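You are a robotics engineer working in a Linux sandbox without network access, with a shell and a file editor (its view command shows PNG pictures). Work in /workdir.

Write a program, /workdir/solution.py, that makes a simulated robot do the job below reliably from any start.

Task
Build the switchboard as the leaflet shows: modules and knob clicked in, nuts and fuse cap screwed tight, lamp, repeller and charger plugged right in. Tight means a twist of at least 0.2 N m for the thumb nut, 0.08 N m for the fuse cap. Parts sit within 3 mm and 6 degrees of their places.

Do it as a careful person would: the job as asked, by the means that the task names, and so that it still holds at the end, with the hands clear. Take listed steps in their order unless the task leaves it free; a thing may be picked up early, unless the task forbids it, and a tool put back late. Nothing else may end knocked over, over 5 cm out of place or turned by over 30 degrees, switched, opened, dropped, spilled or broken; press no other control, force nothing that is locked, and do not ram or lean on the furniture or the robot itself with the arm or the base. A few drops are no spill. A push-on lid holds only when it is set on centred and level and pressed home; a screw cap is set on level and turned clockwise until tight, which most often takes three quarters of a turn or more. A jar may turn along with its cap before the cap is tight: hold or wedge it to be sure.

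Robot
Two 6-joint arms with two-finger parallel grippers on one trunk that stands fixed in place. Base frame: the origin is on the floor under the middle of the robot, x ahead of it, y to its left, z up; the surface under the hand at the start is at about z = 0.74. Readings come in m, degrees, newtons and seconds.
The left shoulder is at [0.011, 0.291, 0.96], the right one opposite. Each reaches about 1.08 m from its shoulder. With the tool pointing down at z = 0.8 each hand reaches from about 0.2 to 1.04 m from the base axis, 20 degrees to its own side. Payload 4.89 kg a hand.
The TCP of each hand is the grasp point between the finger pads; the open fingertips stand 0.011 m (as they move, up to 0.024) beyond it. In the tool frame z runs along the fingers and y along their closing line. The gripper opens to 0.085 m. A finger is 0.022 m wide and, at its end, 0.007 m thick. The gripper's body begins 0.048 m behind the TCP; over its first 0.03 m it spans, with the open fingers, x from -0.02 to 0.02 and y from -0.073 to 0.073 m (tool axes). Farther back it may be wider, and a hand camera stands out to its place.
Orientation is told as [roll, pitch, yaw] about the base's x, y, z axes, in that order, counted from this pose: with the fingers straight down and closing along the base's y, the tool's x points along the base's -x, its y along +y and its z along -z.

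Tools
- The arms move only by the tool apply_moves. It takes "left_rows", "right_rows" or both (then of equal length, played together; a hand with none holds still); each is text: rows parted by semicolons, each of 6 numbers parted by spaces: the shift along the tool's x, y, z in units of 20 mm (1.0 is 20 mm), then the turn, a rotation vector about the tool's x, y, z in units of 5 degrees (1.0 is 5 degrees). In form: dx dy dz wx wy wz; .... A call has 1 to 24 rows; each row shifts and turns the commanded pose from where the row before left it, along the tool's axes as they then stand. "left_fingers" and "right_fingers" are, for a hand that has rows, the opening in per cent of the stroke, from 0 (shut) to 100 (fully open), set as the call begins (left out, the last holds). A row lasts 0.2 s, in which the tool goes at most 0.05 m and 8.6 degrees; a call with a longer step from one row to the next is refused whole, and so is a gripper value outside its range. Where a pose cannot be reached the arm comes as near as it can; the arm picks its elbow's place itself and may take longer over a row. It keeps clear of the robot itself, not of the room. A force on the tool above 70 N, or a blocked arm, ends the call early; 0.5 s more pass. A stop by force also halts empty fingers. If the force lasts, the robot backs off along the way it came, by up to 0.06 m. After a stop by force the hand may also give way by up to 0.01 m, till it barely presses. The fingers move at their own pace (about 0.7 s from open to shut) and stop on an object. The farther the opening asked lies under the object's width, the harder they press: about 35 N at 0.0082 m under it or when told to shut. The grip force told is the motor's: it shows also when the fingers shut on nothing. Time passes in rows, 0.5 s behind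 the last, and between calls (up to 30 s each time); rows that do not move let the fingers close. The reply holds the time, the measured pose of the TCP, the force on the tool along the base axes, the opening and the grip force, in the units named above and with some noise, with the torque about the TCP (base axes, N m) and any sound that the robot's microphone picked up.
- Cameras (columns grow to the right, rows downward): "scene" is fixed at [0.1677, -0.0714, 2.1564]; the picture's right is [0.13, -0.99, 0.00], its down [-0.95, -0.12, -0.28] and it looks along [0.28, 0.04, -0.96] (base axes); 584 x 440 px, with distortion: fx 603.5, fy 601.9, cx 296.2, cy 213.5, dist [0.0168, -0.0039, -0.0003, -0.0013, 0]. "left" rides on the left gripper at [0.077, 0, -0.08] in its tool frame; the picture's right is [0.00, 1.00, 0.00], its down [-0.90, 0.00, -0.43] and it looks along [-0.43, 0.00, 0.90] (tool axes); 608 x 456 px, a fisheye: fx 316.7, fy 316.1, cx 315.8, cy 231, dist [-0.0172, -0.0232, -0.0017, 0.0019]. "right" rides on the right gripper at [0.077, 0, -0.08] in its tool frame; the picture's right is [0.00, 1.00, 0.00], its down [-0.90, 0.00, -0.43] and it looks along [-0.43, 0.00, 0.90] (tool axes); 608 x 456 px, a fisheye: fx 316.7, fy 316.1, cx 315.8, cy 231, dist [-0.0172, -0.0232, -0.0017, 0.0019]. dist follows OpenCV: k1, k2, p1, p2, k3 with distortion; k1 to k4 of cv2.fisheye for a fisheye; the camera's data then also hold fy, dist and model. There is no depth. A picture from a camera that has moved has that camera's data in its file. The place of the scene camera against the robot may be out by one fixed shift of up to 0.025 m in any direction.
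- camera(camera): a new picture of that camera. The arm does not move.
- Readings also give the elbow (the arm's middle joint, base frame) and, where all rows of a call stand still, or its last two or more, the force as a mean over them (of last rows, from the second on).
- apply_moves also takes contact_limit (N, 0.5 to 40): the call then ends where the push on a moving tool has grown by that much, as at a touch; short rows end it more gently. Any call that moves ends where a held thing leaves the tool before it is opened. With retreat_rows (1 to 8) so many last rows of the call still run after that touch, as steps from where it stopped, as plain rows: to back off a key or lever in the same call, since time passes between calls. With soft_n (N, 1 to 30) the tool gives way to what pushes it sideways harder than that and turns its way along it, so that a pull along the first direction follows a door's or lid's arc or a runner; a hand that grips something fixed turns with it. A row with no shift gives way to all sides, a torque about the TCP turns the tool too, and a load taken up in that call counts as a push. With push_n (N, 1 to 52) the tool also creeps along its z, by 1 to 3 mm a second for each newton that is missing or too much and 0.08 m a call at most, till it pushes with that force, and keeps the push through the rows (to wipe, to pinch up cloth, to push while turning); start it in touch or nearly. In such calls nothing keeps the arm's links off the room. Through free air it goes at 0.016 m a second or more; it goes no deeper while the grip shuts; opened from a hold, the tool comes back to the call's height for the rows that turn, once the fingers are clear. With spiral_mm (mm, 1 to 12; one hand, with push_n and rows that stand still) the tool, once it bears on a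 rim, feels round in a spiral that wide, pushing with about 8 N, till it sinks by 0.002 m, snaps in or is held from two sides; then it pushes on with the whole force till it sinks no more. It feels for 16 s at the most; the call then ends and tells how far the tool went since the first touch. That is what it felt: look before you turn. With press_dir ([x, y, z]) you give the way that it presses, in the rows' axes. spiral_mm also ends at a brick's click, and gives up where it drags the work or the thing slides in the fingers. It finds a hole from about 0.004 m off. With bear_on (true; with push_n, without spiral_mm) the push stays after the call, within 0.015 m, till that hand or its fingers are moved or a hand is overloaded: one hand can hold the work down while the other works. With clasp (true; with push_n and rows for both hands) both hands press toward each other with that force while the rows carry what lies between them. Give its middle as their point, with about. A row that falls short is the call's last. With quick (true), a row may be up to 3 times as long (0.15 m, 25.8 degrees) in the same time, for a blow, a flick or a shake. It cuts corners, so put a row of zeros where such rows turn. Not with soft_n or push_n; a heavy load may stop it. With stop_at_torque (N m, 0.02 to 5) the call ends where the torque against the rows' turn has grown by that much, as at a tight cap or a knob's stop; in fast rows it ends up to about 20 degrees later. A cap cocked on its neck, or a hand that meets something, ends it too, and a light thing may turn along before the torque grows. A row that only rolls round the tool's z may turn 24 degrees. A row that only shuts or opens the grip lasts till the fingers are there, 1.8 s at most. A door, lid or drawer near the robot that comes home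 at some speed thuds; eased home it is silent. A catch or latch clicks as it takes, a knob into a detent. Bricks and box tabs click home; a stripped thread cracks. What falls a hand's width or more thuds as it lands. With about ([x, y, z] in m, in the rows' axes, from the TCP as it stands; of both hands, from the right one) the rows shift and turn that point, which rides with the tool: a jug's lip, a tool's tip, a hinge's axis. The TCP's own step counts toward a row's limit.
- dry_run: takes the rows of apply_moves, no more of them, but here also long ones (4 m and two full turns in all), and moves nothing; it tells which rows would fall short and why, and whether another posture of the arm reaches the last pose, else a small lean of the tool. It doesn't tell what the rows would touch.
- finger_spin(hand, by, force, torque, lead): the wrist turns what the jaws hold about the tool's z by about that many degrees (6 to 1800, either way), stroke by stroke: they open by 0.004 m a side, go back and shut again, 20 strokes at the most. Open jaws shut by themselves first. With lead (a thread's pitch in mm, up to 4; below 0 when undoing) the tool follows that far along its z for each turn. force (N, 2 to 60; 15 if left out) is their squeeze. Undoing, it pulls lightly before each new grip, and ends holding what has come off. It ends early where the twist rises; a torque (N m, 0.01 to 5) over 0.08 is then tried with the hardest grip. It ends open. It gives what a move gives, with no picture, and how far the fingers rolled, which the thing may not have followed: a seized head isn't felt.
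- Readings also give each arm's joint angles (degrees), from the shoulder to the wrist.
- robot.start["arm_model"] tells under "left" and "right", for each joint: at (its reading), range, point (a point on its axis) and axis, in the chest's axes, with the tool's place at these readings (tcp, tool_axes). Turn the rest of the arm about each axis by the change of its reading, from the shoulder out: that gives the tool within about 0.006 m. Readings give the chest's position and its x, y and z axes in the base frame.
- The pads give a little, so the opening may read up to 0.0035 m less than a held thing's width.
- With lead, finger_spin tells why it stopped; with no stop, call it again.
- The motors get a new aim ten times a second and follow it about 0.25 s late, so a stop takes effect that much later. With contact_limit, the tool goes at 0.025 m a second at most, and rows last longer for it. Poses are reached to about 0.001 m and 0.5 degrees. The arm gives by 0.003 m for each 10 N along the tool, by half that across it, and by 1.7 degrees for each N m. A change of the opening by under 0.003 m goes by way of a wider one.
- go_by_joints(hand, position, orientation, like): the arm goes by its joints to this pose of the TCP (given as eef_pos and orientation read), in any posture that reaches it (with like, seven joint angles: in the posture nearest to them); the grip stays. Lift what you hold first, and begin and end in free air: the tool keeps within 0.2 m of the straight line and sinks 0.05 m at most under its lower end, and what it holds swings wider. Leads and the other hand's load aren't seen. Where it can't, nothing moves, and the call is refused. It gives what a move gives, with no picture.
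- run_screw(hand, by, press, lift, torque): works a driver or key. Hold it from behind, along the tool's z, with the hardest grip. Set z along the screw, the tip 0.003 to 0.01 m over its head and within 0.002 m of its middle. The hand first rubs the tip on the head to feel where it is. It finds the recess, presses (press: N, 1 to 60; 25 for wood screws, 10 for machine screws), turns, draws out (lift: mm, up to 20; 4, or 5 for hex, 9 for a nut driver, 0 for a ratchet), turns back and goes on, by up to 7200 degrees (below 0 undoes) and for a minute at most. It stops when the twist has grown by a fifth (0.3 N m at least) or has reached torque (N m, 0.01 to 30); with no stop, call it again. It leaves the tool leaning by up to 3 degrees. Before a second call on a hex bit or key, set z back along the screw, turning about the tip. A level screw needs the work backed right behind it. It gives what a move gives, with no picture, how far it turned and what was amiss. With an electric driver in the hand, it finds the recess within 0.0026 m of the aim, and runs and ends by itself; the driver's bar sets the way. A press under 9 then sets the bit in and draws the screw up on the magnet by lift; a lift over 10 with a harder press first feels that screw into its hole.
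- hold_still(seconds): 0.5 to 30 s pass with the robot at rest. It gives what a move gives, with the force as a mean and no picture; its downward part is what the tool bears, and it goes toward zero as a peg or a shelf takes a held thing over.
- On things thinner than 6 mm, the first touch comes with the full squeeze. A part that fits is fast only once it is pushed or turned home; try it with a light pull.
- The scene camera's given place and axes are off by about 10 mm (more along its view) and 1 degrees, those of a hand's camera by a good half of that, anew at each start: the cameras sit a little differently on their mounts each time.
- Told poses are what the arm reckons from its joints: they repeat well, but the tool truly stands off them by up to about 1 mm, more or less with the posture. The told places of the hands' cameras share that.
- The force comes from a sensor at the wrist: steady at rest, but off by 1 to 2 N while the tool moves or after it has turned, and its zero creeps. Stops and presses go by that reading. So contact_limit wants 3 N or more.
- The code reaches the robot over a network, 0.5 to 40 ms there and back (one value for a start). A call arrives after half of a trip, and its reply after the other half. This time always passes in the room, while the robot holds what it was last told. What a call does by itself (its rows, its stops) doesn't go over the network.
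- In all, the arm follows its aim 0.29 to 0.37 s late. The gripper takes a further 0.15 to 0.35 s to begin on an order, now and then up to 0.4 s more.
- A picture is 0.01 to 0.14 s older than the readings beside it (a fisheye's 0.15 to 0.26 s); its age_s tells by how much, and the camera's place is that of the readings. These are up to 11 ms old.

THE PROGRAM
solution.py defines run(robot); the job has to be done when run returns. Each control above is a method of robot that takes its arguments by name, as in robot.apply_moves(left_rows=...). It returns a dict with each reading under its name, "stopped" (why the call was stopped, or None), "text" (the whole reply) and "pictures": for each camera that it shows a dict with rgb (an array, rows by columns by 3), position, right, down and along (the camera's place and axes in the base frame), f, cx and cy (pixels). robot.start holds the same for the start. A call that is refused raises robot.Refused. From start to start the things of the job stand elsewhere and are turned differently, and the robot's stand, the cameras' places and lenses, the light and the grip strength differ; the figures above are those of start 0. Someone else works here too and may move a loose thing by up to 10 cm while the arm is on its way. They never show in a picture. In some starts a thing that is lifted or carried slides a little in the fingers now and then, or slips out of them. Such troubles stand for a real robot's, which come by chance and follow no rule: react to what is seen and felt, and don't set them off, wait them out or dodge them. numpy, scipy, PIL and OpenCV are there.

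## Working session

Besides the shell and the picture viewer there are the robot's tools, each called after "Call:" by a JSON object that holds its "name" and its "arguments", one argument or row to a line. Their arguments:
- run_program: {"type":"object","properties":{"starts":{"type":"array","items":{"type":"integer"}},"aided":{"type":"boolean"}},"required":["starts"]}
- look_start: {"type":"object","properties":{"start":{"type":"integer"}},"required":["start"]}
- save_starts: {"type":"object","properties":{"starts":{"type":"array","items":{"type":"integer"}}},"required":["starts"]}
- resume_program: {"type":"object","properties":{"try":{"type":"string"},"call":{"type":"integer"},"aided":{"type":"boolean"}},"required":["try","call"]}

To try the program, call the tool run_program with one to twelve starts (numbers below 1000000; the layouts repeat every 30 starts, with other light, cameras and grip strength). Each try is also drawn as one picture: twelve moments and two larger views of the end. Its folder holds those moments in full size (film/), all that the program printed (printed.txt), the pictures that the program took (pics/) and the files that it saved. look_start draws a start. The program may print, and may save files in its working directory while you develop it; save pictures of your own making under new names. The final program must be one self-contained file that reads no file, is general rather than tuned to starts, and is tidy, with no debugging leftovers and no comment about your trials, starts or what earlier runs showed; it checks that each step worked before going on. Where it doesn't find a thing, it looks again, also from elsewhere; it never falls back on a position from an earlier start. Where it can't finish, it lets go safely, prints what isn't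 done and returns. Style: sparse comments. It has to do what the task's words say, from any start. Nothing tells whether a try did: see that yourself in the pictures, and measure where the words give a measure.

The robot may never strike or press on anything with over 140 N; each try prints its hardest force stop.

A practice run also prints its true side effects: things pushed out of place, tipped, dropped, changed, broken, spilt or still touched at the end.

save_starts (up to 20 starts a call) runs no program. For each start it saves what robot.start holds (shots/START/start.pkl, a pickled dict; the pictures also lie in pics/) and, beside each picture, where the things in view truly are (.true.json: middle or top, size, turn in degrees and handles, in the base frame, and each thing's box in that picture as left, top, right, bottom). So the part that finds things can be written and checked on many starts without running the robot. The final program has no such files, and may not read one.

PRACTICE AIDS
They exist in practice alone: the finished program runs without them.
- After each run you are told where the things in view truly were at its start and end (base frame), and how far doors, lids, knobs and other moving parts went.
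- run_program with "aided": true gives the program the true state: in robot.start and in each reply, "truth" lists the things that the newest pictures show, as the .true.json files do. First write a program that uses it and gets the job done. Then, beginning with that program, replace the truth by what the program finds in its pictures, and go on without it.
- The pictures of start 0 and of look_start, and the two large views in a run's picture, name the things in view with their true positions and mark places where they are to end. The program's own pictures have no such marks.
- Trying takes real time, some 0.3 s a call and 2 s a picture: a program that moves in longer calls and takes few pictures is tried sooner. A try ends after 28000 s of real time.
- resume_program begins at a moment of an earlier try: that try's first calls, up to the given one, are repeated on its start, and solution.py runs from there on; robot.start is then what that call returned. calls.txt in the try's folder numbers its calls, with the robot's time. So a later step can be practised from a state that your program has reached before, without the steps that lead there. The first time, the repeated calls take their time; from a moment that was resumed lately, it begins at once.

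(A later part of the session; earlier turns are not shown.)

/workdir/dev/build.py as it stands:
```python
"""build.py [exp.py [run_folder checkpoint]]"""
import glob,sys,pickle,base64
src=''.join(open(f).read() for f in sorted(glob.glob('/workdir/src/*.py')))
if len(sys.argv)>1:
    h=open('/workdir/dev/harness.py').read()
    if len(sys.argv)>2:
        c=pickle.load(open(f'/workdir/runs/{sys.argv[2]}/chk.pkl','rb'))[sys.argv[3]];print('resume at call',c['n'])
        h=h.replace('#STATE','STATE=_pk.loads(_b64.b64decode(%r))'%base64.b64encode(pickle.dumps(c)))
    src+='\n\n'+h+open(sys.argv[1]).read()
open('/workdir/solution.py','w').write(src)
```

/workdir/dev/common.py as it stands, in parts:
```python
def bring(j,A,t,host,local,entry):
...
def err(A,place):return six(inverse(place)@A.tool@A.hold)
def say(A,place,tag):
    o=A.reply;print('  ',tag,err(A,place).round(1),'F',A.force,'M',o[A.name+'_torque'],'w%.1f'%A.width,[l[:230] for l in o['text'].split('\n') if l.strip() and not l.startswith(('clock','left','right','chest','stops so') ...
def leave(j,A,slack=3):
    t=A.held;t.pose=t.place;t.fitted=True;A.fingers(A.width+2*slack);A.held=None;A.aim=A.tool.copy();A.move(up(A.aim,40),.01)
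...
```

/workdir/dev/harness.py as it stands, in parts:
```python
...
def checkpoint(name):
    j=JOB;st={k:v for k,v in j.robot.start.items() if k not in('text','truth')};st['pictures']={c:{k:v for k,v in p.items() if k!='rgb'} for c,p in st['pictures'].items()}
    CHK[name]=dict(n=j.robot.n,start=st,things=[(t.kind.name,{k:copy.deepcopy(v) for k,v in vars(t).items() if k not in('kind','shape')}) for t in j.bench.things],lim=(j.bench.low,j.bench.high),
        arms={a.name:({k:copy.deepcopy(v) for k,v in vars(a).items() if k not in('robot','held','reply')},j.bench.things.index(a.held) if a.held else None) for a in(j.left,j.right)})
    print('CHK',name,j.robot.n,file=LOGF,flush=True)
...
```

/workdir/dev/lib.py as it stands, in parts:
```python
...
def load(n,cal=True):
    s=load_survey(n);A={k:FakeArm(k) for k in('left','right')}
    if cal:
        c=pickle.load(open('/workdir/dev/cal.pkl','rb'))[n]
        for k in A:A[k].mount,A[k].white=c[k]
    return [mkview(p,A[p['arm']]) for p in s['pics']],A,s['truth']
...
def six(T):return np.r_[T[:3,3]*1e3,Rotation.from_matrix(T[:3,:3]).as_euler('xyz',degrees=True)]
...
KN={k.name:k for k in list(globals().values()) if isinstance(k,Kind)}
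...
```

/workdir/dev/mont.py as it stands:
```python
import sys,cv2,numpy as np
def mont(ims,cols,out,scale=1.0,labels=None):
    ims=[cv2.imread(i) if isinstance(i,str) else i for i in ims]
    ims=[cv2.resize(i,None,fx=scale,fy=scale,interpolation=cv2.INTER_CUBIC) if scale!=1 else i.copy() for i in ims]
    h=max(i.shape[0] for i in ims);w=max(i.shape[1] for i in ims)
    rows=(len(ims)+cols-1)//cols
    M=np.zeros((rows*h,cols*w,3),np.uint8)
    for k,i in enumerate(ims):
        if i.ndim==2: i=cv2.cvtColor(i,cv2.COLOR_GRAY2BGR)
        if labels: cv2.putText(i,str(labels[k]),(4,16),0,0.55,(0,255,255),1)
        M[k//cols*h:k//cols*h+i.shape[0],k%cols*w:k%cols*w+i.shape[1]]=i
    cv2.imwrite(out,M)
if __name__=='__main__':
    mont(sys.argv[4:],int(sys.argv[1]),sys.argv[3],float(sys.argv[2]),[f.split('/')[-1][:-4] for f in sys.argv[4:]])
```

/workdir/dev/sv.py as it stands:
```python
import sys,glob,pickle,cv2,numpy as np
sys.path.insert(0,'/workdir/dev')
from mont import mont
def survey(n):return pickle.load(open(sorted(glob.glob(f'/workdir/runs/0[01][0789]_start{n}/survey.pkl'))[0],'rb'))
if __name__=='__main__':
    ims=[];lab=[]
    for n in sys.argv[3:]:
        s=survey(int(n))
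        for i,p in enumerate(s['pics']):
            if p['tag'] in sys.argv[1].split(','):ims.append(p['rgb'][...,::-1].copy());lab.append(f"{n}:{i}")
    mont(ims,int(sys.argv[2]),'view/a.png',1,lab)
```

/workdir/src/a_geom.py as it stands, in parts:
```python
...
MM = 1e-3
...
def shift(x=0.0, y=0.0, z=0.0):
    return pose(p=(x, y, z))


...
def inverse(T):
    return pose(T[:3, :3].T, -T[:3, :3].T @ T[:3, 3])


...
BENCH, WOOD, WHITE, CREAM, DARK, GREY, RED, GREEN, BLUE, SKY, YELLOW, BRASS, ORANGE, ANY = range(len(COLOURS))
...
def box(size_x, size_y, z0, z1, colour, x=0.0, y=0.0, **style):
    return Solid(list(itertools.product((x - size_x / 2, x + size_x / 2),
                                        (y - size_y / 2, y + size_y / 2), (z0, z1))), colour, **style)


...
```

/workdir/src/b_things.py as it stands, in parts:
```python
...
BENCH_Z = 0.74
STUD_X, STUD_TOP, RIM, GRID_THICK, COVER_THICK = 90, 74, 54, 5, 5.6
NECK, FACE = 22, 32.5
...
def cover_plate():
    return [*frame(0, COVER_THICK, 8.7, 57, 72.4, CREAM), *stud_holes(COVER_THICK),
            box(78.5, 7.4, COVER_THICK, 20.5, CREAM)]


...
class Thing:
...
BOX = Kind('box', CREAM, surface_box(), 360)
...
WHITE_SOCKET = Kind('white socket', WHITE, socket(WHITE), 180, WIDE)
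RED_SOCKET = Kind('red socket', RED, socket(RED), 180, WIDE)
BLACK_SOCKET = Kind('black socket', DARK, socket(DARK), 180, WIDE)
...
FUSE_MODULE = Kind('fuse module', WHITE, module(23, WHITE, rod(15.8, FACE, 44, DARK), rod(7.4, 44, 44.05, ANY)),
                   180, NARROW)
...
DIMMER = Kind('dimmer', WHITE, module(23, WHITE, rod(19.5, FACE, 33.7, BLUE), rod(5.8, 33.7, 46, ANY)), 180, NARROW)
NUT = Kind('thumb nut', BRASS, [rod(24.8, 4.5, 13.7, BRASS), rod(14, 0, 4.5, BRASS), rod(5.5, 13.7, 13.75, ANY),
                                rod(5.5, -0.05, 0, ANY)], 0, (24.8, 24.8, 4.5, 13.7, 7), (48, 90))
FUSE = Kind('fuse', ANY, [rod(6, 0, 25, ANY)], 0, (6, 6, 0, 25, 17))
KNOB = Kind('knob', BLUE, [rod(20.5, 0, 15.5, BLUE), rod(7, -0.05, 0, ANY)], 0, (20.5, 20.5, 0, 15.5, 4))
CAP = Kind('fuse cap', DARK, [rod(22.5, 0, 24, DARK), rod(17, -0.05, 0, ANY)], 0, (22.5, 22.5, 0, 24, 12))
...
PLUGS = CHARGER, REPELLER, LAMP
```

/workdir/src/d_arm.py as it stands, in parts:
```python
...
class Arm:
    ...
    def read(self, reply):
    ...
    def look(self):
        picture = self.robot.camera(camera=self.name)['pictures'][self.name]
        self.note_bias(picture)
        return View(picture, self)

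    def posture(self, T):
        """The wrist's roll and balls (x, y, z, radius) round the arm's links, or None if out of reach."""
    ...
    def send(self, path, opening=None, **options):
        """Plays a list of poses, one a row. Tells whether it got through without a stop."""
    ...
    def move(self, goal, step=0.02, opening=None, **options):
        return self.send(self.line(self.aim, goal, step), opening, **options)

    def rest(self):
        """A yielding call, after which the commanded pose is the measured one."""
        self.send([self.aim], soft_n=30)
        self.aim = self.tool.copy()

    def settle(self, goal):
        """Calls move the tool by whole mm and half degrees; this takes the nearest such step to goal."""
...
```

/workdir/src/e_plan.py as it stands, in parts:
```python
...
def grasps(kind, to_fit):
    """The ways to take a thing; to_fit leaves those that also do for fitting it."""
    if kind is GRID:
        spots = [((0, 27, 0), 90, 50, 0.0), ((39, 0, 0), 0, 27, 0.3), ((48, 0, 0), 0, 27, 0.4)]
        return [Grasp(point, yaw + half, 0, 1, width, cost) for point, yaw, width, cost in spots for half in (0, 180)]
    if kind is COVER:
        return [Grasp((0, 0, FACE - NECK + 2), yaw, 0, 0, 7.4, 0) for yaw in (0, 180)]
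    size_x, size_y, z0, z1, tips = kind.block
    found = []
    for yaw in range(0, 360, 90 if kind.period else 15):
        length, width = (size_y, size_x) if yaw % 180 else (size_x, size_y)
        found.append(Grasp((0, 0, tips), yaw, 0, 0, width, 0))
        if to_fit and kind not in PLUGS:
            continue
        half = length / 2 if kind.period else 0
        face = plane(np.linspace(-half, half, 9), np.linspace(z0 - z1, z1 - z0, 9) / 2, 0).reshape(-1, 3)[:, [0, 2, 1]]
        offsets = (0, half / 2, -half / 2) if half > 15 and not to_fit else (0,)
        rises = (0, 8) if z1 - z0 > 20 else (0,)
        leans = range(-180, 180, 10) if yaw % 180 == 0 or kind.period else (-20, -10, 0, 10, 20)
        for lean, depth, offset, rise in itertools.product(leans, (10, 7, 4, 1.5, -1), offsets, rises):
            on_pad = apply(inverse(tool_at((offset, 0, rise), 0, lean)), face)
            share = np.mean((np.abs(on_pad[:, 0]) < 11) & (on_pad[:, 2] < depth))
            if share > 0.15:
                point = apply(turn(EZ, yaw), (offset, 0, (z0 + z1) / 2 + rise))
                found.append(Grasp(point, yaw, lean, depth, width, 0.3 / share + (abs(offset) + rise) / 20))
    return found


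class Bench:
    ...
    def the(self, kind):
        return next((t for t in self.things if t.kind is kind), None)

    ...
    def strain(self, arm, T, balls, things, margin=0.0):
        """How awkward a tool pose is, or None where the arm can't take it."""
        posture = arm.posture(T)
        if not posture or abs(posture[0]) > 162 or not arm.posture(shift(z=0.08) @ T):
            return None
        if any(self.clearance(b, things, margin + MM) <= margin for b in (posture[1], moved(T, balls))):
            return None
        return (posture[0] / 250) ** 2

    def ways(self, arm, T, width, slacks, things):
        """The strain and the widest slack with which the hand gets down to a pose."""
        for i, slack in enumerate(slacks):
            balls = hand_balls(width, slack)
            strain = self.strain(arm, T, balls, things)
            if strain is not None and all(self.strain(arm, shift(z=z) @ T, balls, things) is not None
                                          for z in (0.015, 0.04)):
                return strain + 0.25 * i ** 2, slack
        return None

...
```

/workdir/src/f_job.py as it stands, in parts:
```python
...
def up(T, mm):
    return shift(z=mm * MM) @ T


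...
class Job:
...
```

View /workdir/view/a.png

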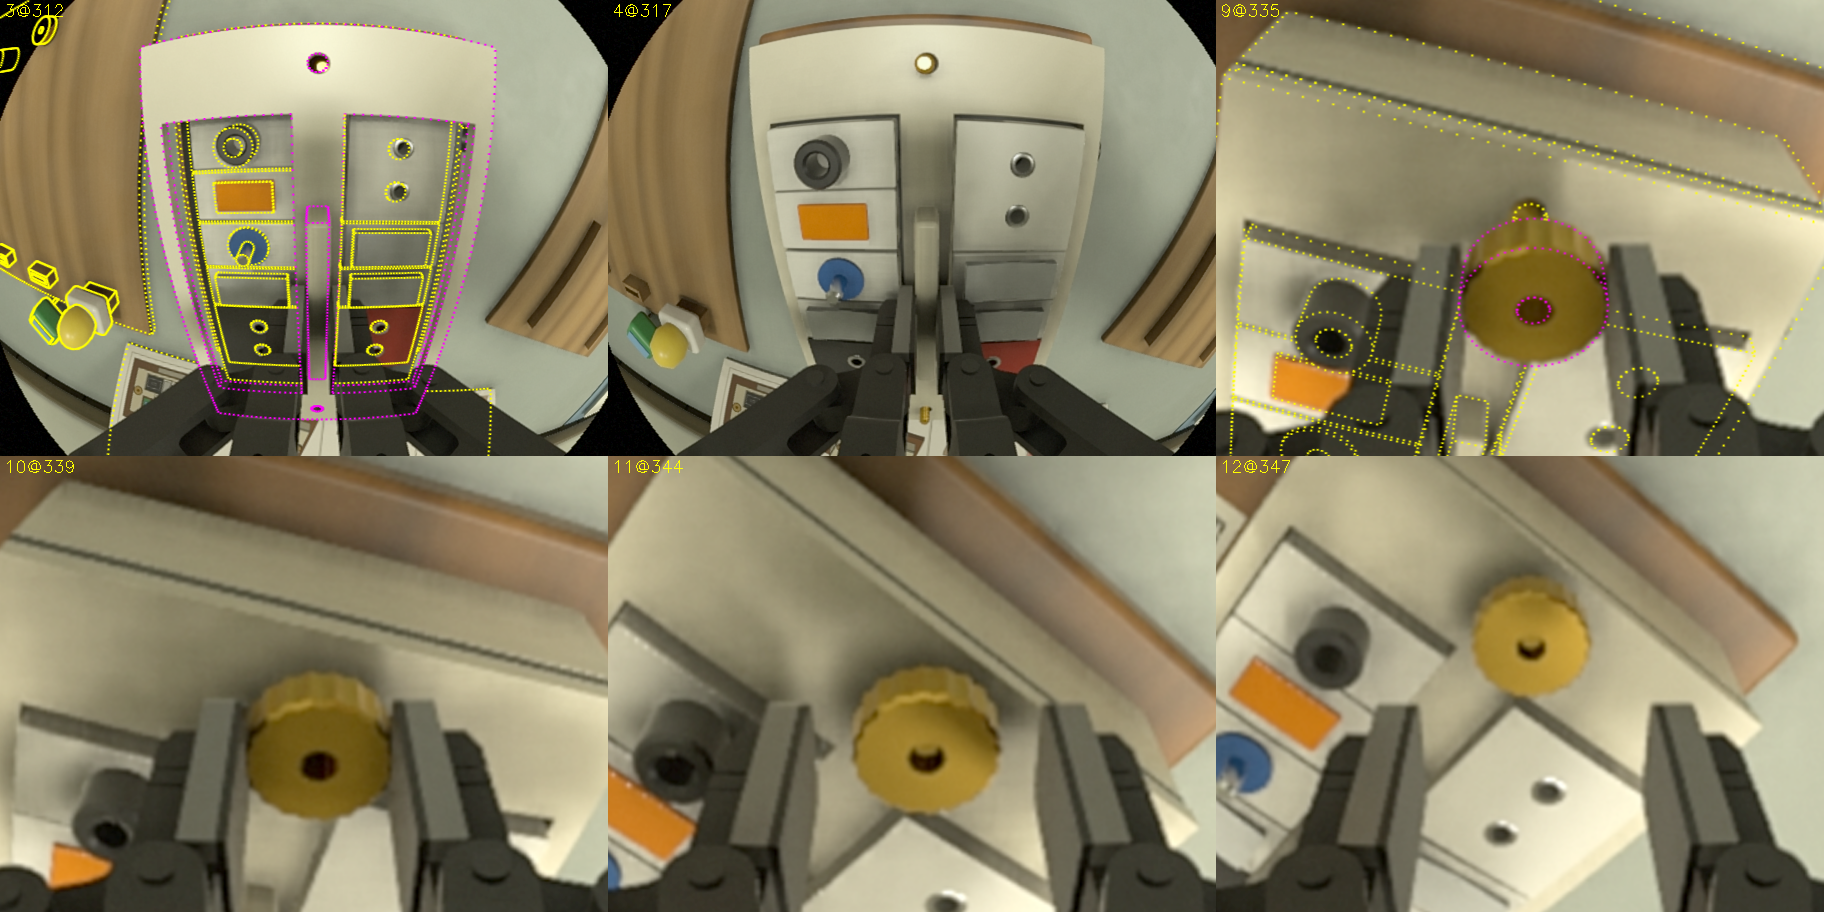

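```bash
cd /workdir
cat >> dev/lib.py <<'E'
def state(run,name='end'):
    S=pickle.load(open(f'/workdir/runs/{run}/chk.pkl','rb'))[name]
    class Rb:start=S['start']
    j=Job(Rb)
    for n,d in S['things']:t=Thing(KN[n],d['pose']);vars(t).update(d);j.bench.things.append(t)
    j.bench.low,j.bench.high=S['lim']
    for a in(j.left,j.right):d,h=S['arms'][a.name];vars(a).update(d);a.held=None if h is None else j.bench.things[h]
    return j
E
cat > dev/t3.py <<'E'
from lib import *
j=state('020_start11')
for t in j.bench.things:print(t.kind.name,six(t.pose),t.fitted,round(t.support,2),round(t.likeness,2))
print(j.bench.low,j.bench.high)
E
python dev/t3.py; python dev/pv.py 020 2 13z 14zn
```

```text
leaflet [1007.82   46.83  740.67   -0.21    0.07    0.18] False 0.93 0.45
box [752.55   0.2  740.57   0.04  -0.16  12.07] True 0.74 0.8
cover [751.95   0.18 799.61   0.04  -0.16  11.91] True 0.88 0.92
grid [751.32   0.24 794.56   0.04  -0.16  11.52] True 0.84 0.9
parts tray [ 743.62 -264.62  738.17   -0.05    0.27   -0.09] False 0.78 0.62
red socket [791.81  42.19 777.72   0.04  -0.16  11.52] True 0.83 0.85
repeller [ 918.66 -262.42  755.53    0.31    0.03   47.26] False 0.87 0.83
lamp [ 866.42 -179.67  764.37    0.25    0.36   89.52] False 0.85 0.82
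thumb nut [664.38 -18.71 804.92   0.04  -0.16  12.07] True 0.8 0.8
thumb nut [ 488.75 -166.28  739.84   -0.44    1.29   -0.36] False 0.86 0.69
white socket [697.74  23.01 777.45   0.04  -0.16  11.52] True 0.82 0.89
switch [733.02  30.2  777.55   0.04  -0.16  11.52] True 0.75 0.86
switch [756.53  35.   777.62   0.04  -0.16  11.52] True 0.73 0.86
switch [769.71 -29.67 777.57   0.04  -0.16  11.52] True 0.76 0.77
pilot light [722.68 -39.26 777.44   0.04  -0.16  11.52] True 0.8 0.66
dimmer [746.2  -34.47 777.51   0.04  -0.16  11.52] True 0.82 0.72
fuse module [699.16 -44.05 777.37   0.04  -0.16  11.52] True 0.76 0.86
knob [ 780.86 -432.75  739.18    1.13    0.92   -0.32] False 0.88 0.83
black socket [804.99 -22.49 777.67   0.04  -0.16  11.52] True 0.83 0.85
charger [ 889.93 -420.87  749.74   92.23   -0.18  -32.98] False 0.86 0.84
fuse cap [ 647.3  -313.1   747.69   -0.16   -0.99    0.5 ] False 0.78 0.65
[ 0.31 -0.57] [1.1 0.6]
```

View /workdir/view/a.png

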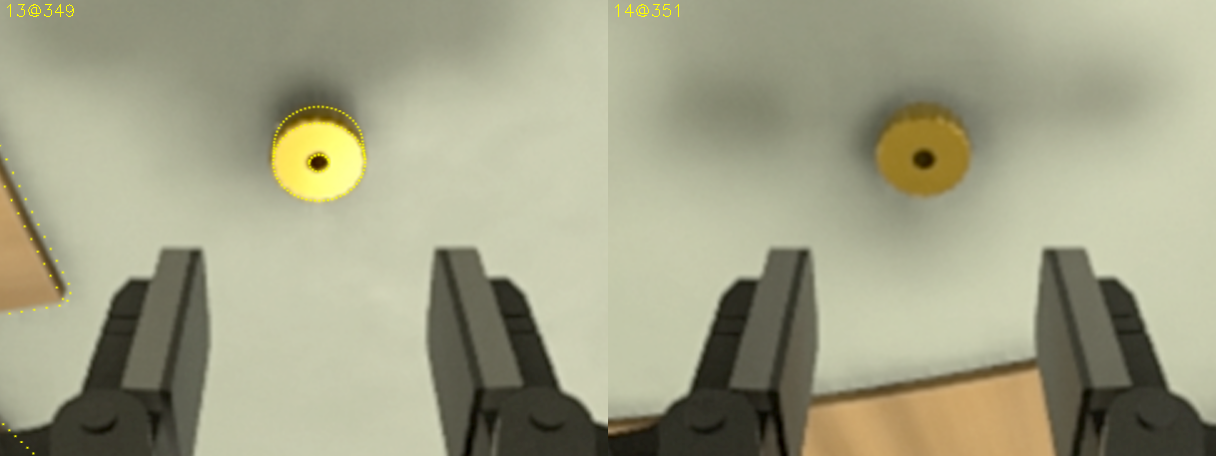

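```bash
cd /workdir && python - <<'E'
p='src/e_plan.py';s=open(p).read()
s=s.replace(" or not arm.posture(shift(z=0.08) @ T):",":").replace("for z in (0.015, 0.04)","for z in (0.015, 0.05)")
open(p,'w').write(s)
p='src/b_things.py';s=open(p).read()
s=s.replace("54, 5, 5.6","54, 5, 6").replace("box(78.5, 7.4, COVER_THICK, 20.5, CREAM)","box(79, 7.6, COVER_THICK, 21.3, CREAM)")
open(p,'w').write(s)
E
sed -i 's/0, 0, 7.4, 0) for yaw/0, 0, 8, 0) for yaw/' src/e_plan.py
cat dev/common.py > dev/e3.py; cat >> dev/e3.py <<'E'
def main(j):
    b=j.bench;R=j.right;L=j.left;c=b.the(BOX)
    t=[t for t in b.things if t.kind is NUT and not t.fitted][0]
    place=bring(j,R,t,c,shift(.09,0,(RIM+GRID_THICK+COVER_THICK)*MM),10)
    R.settle(up(place@shift(.002,0),13)@inverse(R.hold))
    say(R,place,'hover');R.move(up(R.aim,-15),.003,contact_limit=4);say(R,place,'down')
    R.send([R.aim]*3,push_n=8,spiral_mm=3);say(R,place,'spiral')
    for i in range(5):
        R.read(j.robot.finger_spin(hand='right',by=1800,force=15,torque=.3,lead=1.7));say(R,place,'spin')
        if R.reply['stopped']:break
    R.rest();leave(j,R,0);checkpoint('nuts')
    f=Thing(FUSE,shift(.654,-.449,.74));b.things.append(f)
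    place=bring(j,R,f,b.the(FUSE_MODULE),shift(z=.030),14)
    say(R,place,'hover');R.move(up(R.aim,-25),.003,contact_limit=4);say(R,place,'down');R.look()
    if err(R,place)[2]>12:R.send([R.aim]*3,push_n=6,spiral_mm=3);say(R,place,'spiral');R.look()
    leave(j,R);R.look();checkpoint('fuse')
    place=bring(j,R,b.the(KNOB),b.the(DIMMER),shift(z=.036),11)
    say(R,place,'hover');R.move(up(R.aim,-25),.003,contact_limit=4);say(R,place,'down');R.look()
    R.send([R.aim]*3,push_n=9,spiral_mm=3);say(R,place,'spiral')
    for f in(12,18,25):R.send([R.aim]*5,push_n=f);say(R,place,f)
    R.rest();R.move(up(R.aim,4),.002,contact_limit=4);say(R,place,'pull')
    leave(j,R);R.look();checkpoint('knob')
    place=bring(j,R,b.the(CAP),b.the(FUSE_MODULE),shift(z=.036),22)
    say(R,place,'hover');R.move(up(R.aim,-30),.003,contact_limit=4);say(R,place,'down');R.look()
    for i in range(5):
        R.read(j.robot.finger_spin(hand='right',by=720,force=15,torque=.12,lead=1.5));say(R,place,'spin')
        if R.reply['stopped']:break
    R.rest();leave(j,R,0);R.look();checkpoint('cap')
E
python dev/build.py dev/e3.py 020_start11 end
```

```text
resume at call 351
```

Call:
{"name": "resume_program", "arguments": {
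  "try": "020_start11",
  "call": 351
}}

```text
start 11: the program ran to its end; ended at 863 s after 30 calls; force stops 0; side effects: none; picture: runs/021_start11/film.png
truly, at the start (base frame, m): surface box middle [0.752, 0.0, 0.777], turned 12.0 degrees; module grid middle [0.48, 0.292, 0.752], turned -41.0 degrees; cover plate middle [0.774, 0.318, 0.772], turned -102.0 degrees; cartridge fuse middle [0.654, -0.449, 0.752], turned -26.0 degrees; socket module middle [0.788, -0.17, 0.764], turned -90.0 degrees; switch module middle [0.703, -0.155, 0.766], turned -90.0 degrees; switch module middle [0.703, -0.199, 0.766], turned -90.0 degrees; socket module middle [0.788, -0.245, 0.764], turned -90.0 degrees; fuse module middle [0.703, -0.243, 0.77], turned -90.0 degrees; pilot module middle [0.703, -0.287, 0.765], turned -90.0 degrees; dimmer module middle [0.703, -0.331, 0.771], turned -90.0 degrees; switch module middle [0.703, -0.375, 0.766], turned -90.0 degrees; socket module middle [0.788, -0.32, 0.764], turned -90.0 degrees; thumb nut middle [0.489, -0.166, 0.747], turned -138.0 degrees; thumb nut middle [0.63, -0.249, 0.755], turned -127.0 degrees; fuse cap middle [0.647, -0.313, 0.76], turned -22.0 degrees
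truly, at the end (base frame, m): surface box middle [0.749, 0.0, 0.777], turned 11.0 degrees; module grid middle [0.75, 0.0, 0.792], turned 11.0 degrees; cover plate middle [0.75, 0.001, 0.81], turned -169.0 degrees; cartridge fuse middle [0.654, -0.449, 0.752], turned -26.0 degrees; socket module middle [0.697, 0.024, 0.793], turned 11.0 degrees; switch module middle [0.756, 0.035, 0.796], turned -169.0 degrees; switch module middle [0.732, 0.03, 0.796], turned -170.0 degrees; socket module middle [0.791, 0.041, 0.794], turned 11.0 degrees; fuse module middle [0.697, -0.043, 0.8], turned -169.0 degrees; pilot module middle [0.721, -0.039, 0.795], turned 11.0 degrees; dimmer module middle [0.744, -0.034, 0.8], turned 10.0 degrees; switch module middle [0.768, -0.03, 0.796], turned 11.0 degrees; socket module middle [0.803, -0.024, 0.794], turned 11.0 degrees; thumb nut middle [0.838, 0.017, 0.812], turned -164.0 degrees; thumb nut middle [0.672, -0.018, 0.818], turned 143.0 degrees; fuse cap middle [0.647, -0.313, 0.76], turned -22.0 degrees
thumb nut plan 0.8s [   0.    0.   31. -180.    0. -165.] 6 3 0.81 0.74
 width 25.8
 held 3 [-0.11  0.04  0.02  0.01 -0.04 -0.01] 0.69
 whole [-1.21  0.68 -0.62 -0.02  0.01 -1.14] 0.62
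 host [-0.95  0.   -0.    0.    0.   -0.19] 0.86
   hover [ 2.1  0.3 13.3 -0.2  0.3  0.4] F [ 0.4  0.  -1.1] M [0.0, 0.05, -0.01] w25.8 [] 
   down [ 2.1  0.3  9.  -0.2  0.3  0.4] F [0.4 0.1 1.1] M [0.01, 0.04, -0.01] w25.8 [] STOP
   spiral [-0.5 -0.3  4.8  0.3  0.7  0.5] F [-0.5 -0.4  1.6] M [0.03, -0.02, 0.01] w25.5 ['the right tool went since the first touch: [-0.0023, -0.0015, -0.0043]', 'stopped in row 3 (right hand): it sank and bears again, or is held from two sides; the commanded pose is now the measured one'] STOP
   spin [  -0.2    0.3    2.2   -1.4   -1.6 -159.2] F [-0.2 -1.3  0.3] M [0.23, 0.1, 0.06] w38.4 ['fingers rolled: 1060.0', 'strokes: 7'] 
   spin [  -1.9   -1.     0.1   -0.6   -0.6 -159. ] F [ 0.1 -0.8  0. ] M [0.17, 0.14, 0.07] w38.0 ['fingers rolled: 900.0', 'strokes: 6'] 
   spin [ -0.1  -0.4   0.1   0.4   0.1 -24.4] F [-0.1 -0.4  0.4] M [0.08, 0.0, 0.03] w38.4 ['fingers rolled: 200.0', 'strokes: 4', 'stopped: the twist at the wrist rose to the torque asked for'] STOP
Traceback (most recent call last):
  File "solution.py", line 1258, in run
    try:main(j)
        ~~~~^^^
  File "solution.py", line 1301, in main
    place=bring(j,R,f,b.the(FUSE_MODULE),shift(z=.030),14)
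  File "solution.py", line 1265, in bring
    t0=_time.time();grasp,place,s1,s2=b.plan(A,t,grasps(t.kind,True),[host.pose@local@S for S in syms]);print(t.kind.name,'plan %.1fs'%(_time.time()-t0),six(grasp.pose).round(),s1,s2,'%.2f %.2f'%(t.support,t.likeness))
                    ^^^^^^^^^^^^^^^^^
TypeError: cannot unpack non-iterable NoneType object

{'nuts': 377, 'end': 381}
```

```bash
cd /workdir && python dev/pv.py 021 2 3n 3z 4zn 5zn; tail -32 runs/021_start11/calls.txt | head -4;  grep -n "finger_spin" runs/020_start11/calls.txt runs/021_start11/calls.txt
```

```text
350 643.9 s apply_moves
351 644.0 s camera
352 647.9 s apply_moves
353 647.9 s camera
runs/020_start11/calls.txt:340:340 625.4 s finger_spin
runs/020_start11/calls.txt:341:341 693.8 s finger_spin
runs/020_start11/calls.txt:342:342 765.3 s finger_spin
runs/021_start11/calls.txt:340:340 628.2 s finger_spin
runs/021_start11/calls.txt:341:341 630.5 s finger_spin
runs/021_start11/calls.txt:342:342 632.7 s finger_spin
runs/021_start11/calls.txt:372:372 749.7 s finger_spin
runs/021_start11/calls.txt:373:373 815.0 s finger_spin
runs/021_start11/calls.txt:374:374 851.0 s finger_spin
```

View /workdir/runs/021_start11/film.png

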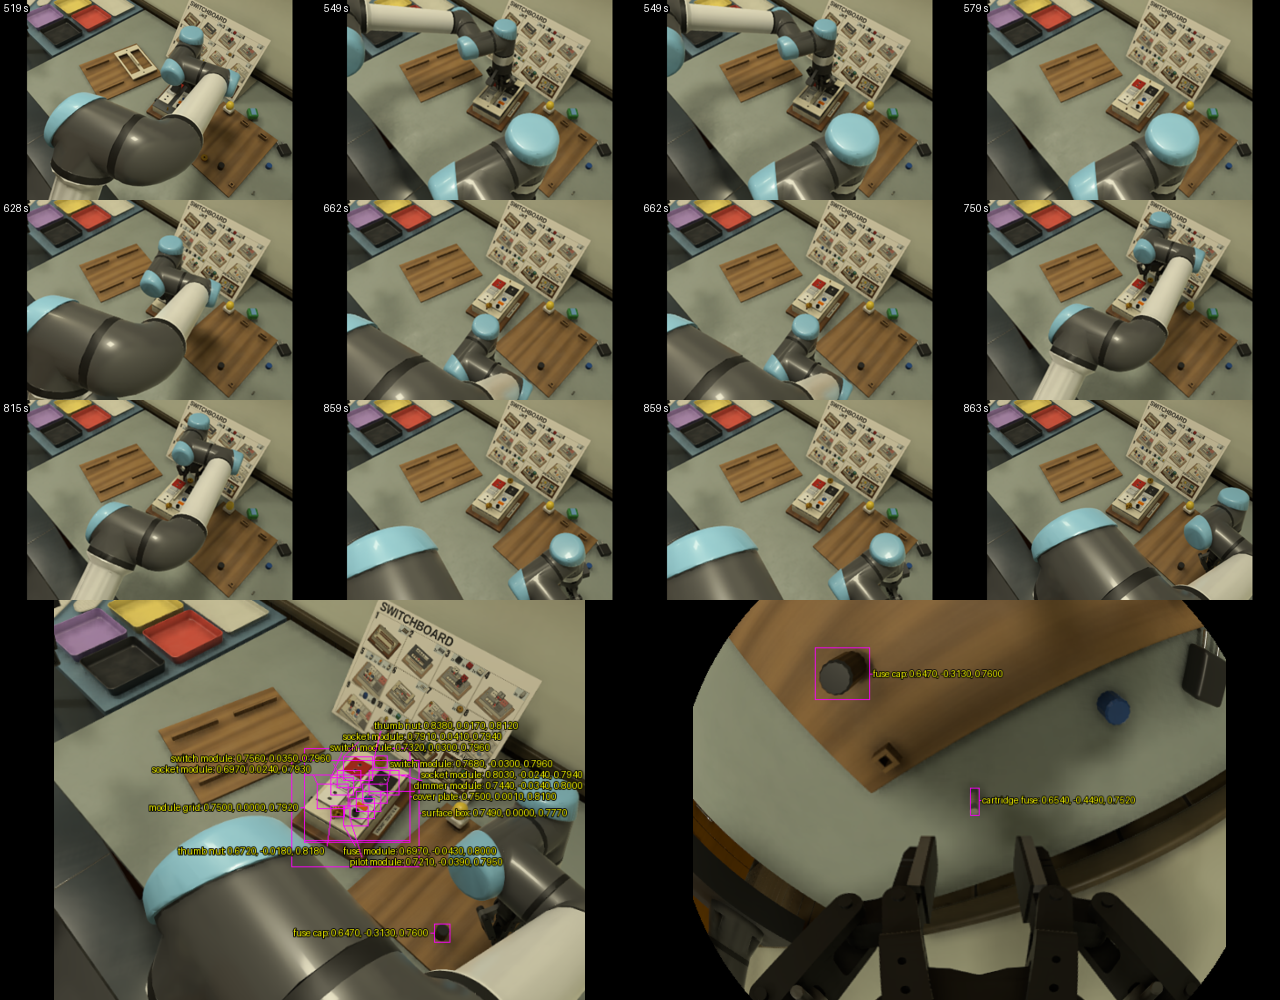

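View /workdir/view/a.png

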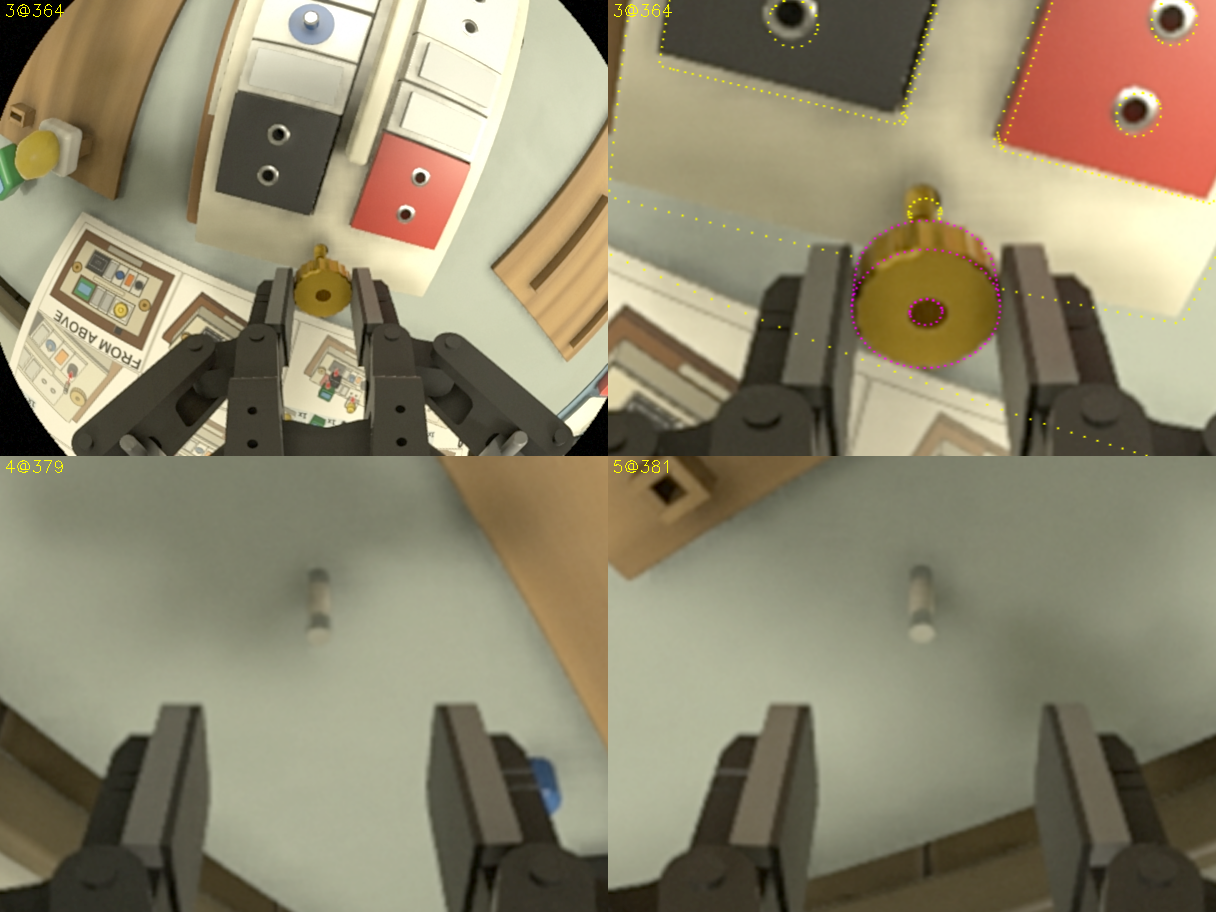

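```bash
cd /workdir
python - <<'E'
p='src/e_plan.py';s=open(p).read()
s=s.replace("        if to_fit and kind not in PLUGS:\n            continue\n","")
s=s.replace("            if share > 0.15:","            if share > 0.15 and abs(lean) <= most:")
s=s.replace("    found = []\n    for yaw in range(0, 360, 90","    most = 180 if not to_fit else 65 if kind in PLUGS else -1 if kind in (NUT, CAP) else 20\n    found = []\n    for yaw in range(0, 360, 90")
open(p,'w').write(s)
E
cat >> dev/common.py <<'E'
def press(A,f,n=5,**k):A.send([A.aim]*n,push_n=f,press_dir=[float(v) for v in -A.aim[2,:3]],**k)
E
cat dev/common.py > dev/e3.py; cat >> dev/e3.py <<'E'
def main(j):
    b=j.bench;R=j.right;L=j.left;c=b.the(BOX)
    f=Thing(FUSE,shift(.654,-.449,.74));b.things.append(f)
    place=bring(j,R,f,b.the(FUSE_MODULE),shift(z=.030),14)
    say(R,place,'hover');R.move(up(R.aim,-25),.003,contact_limit=4);say(R,place,'down');R.look()
    if err(R,place)[2]>12:press(R,6,spiral_mm=3);say(R,place,'spiral');R.look()
    leave(j,R);R.look();checkpoint('fuse')
    place=bring(j,R,b.the(KNOB),b.the(DIMMER),shift(z=.036),11)
    say(R,place,'hover');R.move(up(R.aim,-25),.003,contact_limit=4);say(R,place,'down');R.look()
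    press(R,9,spiral_mm=3);say(R,place,'spiral')
    for f in(12,18,25):press(R,f);say(R,place,f)
    R.rest();R.move(up(R.aim,4),.002,contact_limit=4);say(R,place,'pull')
    leave(j,R);R.look();checkpoint('knob')
    place=bring(j,R,b.the(CAP),b.the(FUSE_MODULE),shift(z=.036),22)
    say(R,place,'hover');R.move(up(R.aim,-30),.003,contact_limit=4);say(R,place,'down');R.look()
    press(R,8);say(R,place,8);R.rest()
    for tq in(.12,.12,.12,.2,.3,.45,.7):
        R.read(j.robot.finger_spin(hand='right',by=720,force=15,torque=tq,lead=1.5));say(R,place,tq)
    R.rest();leave(j,R,0);R.look();checkpoint('cap')
    for k,h in zip(PLUGS,(BLACK_SOCKET,RED_SOCKET,WHITE_SOCKET)):
        place=bring(j,R,b.the(k),b.the(h),shift(z=FACE*MM),17)
        say(R,place,'hover');R.move(up(R.aim,-25),.003,contact_limit=4);say(R,place,'down')
        if err(R,place)[2]>14.5:press(R,9,spiral_mm=3);say(R,place,'spiral')
        for f in(10,15,20,25,32):press(R,f);say(R,place,f)
        R.rest();R.look();leave(j,R);R.look();checkpoint(k.name)
E
python dev/build.py dev/e3.py 020_start11 cover
```

```text
resume at call 321
```

Call:
{"name": "resume_program", "arguments": {
  "try": "020_start11",
  "call": 321
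}}

```text
start 11: the program ran to its end; ended at 895 s after 82 calls; force stops 0; side effects: none; picture: runs/022_start11/film.png
truly, at the start (base frame, m): surface box middle [0.752, 0.0, 0.777], turned 12.0 degrees; module grid middle [0.48, 0.292, 0.752], turned -41.0 degrees; cover plate middle [0.774, 0.318, 0.772], turned -102.0 degrees; cartridge fuse middle [0.654, -0.449, 0.752], turned -26.0 degrees; socket module middle [0.788, -0.17, 0.764], turned -90.0 degrees; switch module middle [0.703, -0.155, 0.766], turned -90.0 degrees; switch module middle [0.703, -0.199, 0.766], turned -90.0 degrees; socket module middle [0.788, -0.245, 0.764], turned -90.0 degrees; fuse module middle [0.703, -0.243, 0.77], turned -90.0 degrees; pilot module middle [0.703, -0.287, 0.765], turned -90.0 degrees; dimmer module middle [0.703, -0.331, 0.771], turned -90.0 degrees; switch module middle [0.703, -0.375, 0.766], turned -90.0 degrees; socket module middle [0.788, -0.32, 0.764], turned -90.0 degrees; thumb nut middle [0.489, -0.166, 0.747], turned -138.0 degrees; thumb nut middle [0.63, -0.249, 0.755], turned -127.0 degrees; fuse cap middle [0.647, -0.313, 0.76], turned -22.0 degrees
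truly, at the end (base frame, m): surface box middle [0.753, 0.0, 0.777], turned 12.0 degrees; module grid middle [0.752, 0.0, 0.792], turned 12.0 degrees; cover plate middle [0.752, 0.001, 0.81], turned -168.0 degrees; cartridge fuse middle [0.699, -0.044, 0.823], turned 48.0 degrees; socket module middle [0.698, 0.023, 0.793], turned 12.0 degrees; switch module middle [0.757, 0.035, 0.796], turned -168.0 degrees; switch module middle [0.733, 0.03, 0.796], turned -168.0 degrees; socket module middle [0.792, 0.042, 0.794], turned 12.0 degrees; fuse module middle [0.7, -0.044, 0.8], turned -170.0 degrees; pilot module middle [0.723, -0.039, 0.795], turned 11.0 degrees; dimmer module middle [0.747, -0.034, 0.8], turned 11.0 degrees; switch module middle [0.77, -0.029, 0.796], turned 12.0 degrees; socket module middle [0.806, -0.022, 0.794], turned 12.0 degrees; thumb nut middle [0.489, -0.166, 0.747], turned -138.0 degrees; thumb nut middle [0.63, -0.249, 0.755], turned -127.0 degrees; fuse cap middle [0.7, -0.044, 0.827], turned -19.0 degrees
 -0.6  0.3] F [-0.8 -0.5  2.9] M [0.04, -0.04, 0.02] w20.5 [] STOP
fuse cap plan 0.6s [  0.   0.  36. 180.   0. 180.] 6 3 0.83 0.77
 width 22.8
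 held 15 [-0.09 -0.47  0.04 -0.    0.03  0.  ] 0.66
 whole [-0.06 -0.22 -0.48 -0.   -0.05 -0.35] 0.65
 host [-0.17 -0.16 -0.03 -0.    0.    0.04] 0.75
   hover [-0.  -0.5 25.1 -0.  -0.   0.2] F [ 0.6  0.  -0.2] M [-0.01, 0.1, 0.01] w22.8 [] 
   down [ 1.1 -0.2  5.5  0.1 -0.2  0.3] F [1.7 1.7 1.1] M [0.08, -0.12, 0.0] w22.8 [] STOP
   8 [ 0.6  0.1  5.4  0.1 -0.3  0.2] F [0.5 1.  8.5] M [0.02, -0.02, -0.01] w22.8 [] 
   0.12 [-0.4  0.4  2.9 -0.1  0.1  0.3] F [-0.4 -0.3 -0.2] M [0.04, -0.04, -0.01] w35.0 ['fingers rolled: 720.0', 'strokes: 6'] 
   0.12 [-0.1  0.2  1.8 -0.4  0.5 -6.5] F [ 0.   0.  -0.1] M [0.0, 0.0, -0.01] w34.6 ['fingers rolled: 345.0', 'strokes: 5', 'stopped: the twist at the wrist rose to the torque asked for'] STOP
   0.12 [ -0.2   0.2   1.9  -0.4   0.5 -16.1] F [-0.4 -0.2 -0.4] M [0.03, -0.04, 0.0] w34.6 ['fingers rolled: 0.0', 'strokes: 2', 'stopped: the twist at the wrist rose to the torque asked for'] STOP
   0.2 [ -0.3   0.4   2.   -0.4   0.6 -26.5] F [-0.3 -0.2 -0.8] M [0.05, -0.01, 0.0] w33.8 ['fingers rolled: 5.0', 'strokes: 2', 'stopped: the twist at the wrist rose to the torque asked for'] STOP
   0.3 [ -0.4   0.6   2.2  -0.6   0.3 -48.1] F [-0.3 -0.8 -0.8] M [0.14, 0.01, 0.01] w35.0 ['fingers rolled: 7.0', 'strokes: 2', 'stopped: the twist at the wrist rose to the torque asked for'] STOP
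   0.45 [ -0.4   0.6   2.2  -0.4   0.5 -51. ] F [-0.4 -0.4 -0.7] M [0.06, -0.01, 0.01] w35.0 ['fingers rolled: 53.0', 'strokes: 2', 'stopped: the twist at the wrist rose to the torque asked for'] STOP
   0.7 [ -0.3   0.7   2.4  -0.5   0.5 -63.5] F [-0.5 -0.5 -0.6] M [0.1, -0.01, 0.02] w35.0 ['fingers rolled: 167.0', 'strokes: 5', 'stopped: it turns too hard, or the strokes slip, at about 0.50 N m'] STOP
Traceback (most recent call last):
  File "solution.py", line 1257, in run
    try:main(j)
        ~~~~^^^
  File "solution.py", line 1309, in main
    place=bring(j,R,b.the(k),b.the(h),shift(z=FACE*MM),17)
  File "solution.py", line 1264, in bring
    t0=_time.time();grasp,place,s1,s2=b.plan(A,t,grasps(t.kind,True),[host.pose@local@S for S in syms]);print(t.kind.name,'plan %.1fs'%(_time.time()-t0),six(grasp.pose).round(),s1,s2,'%.2f %.2f'%(t.support,t.likeness))
                    ^^^^^^^^^^^^^^^^^
TypeError: cannot unpack non-iterable NoneType object

{'fuse': 341, 'knob': 368, 'cap': 399, 'end': 403}
```

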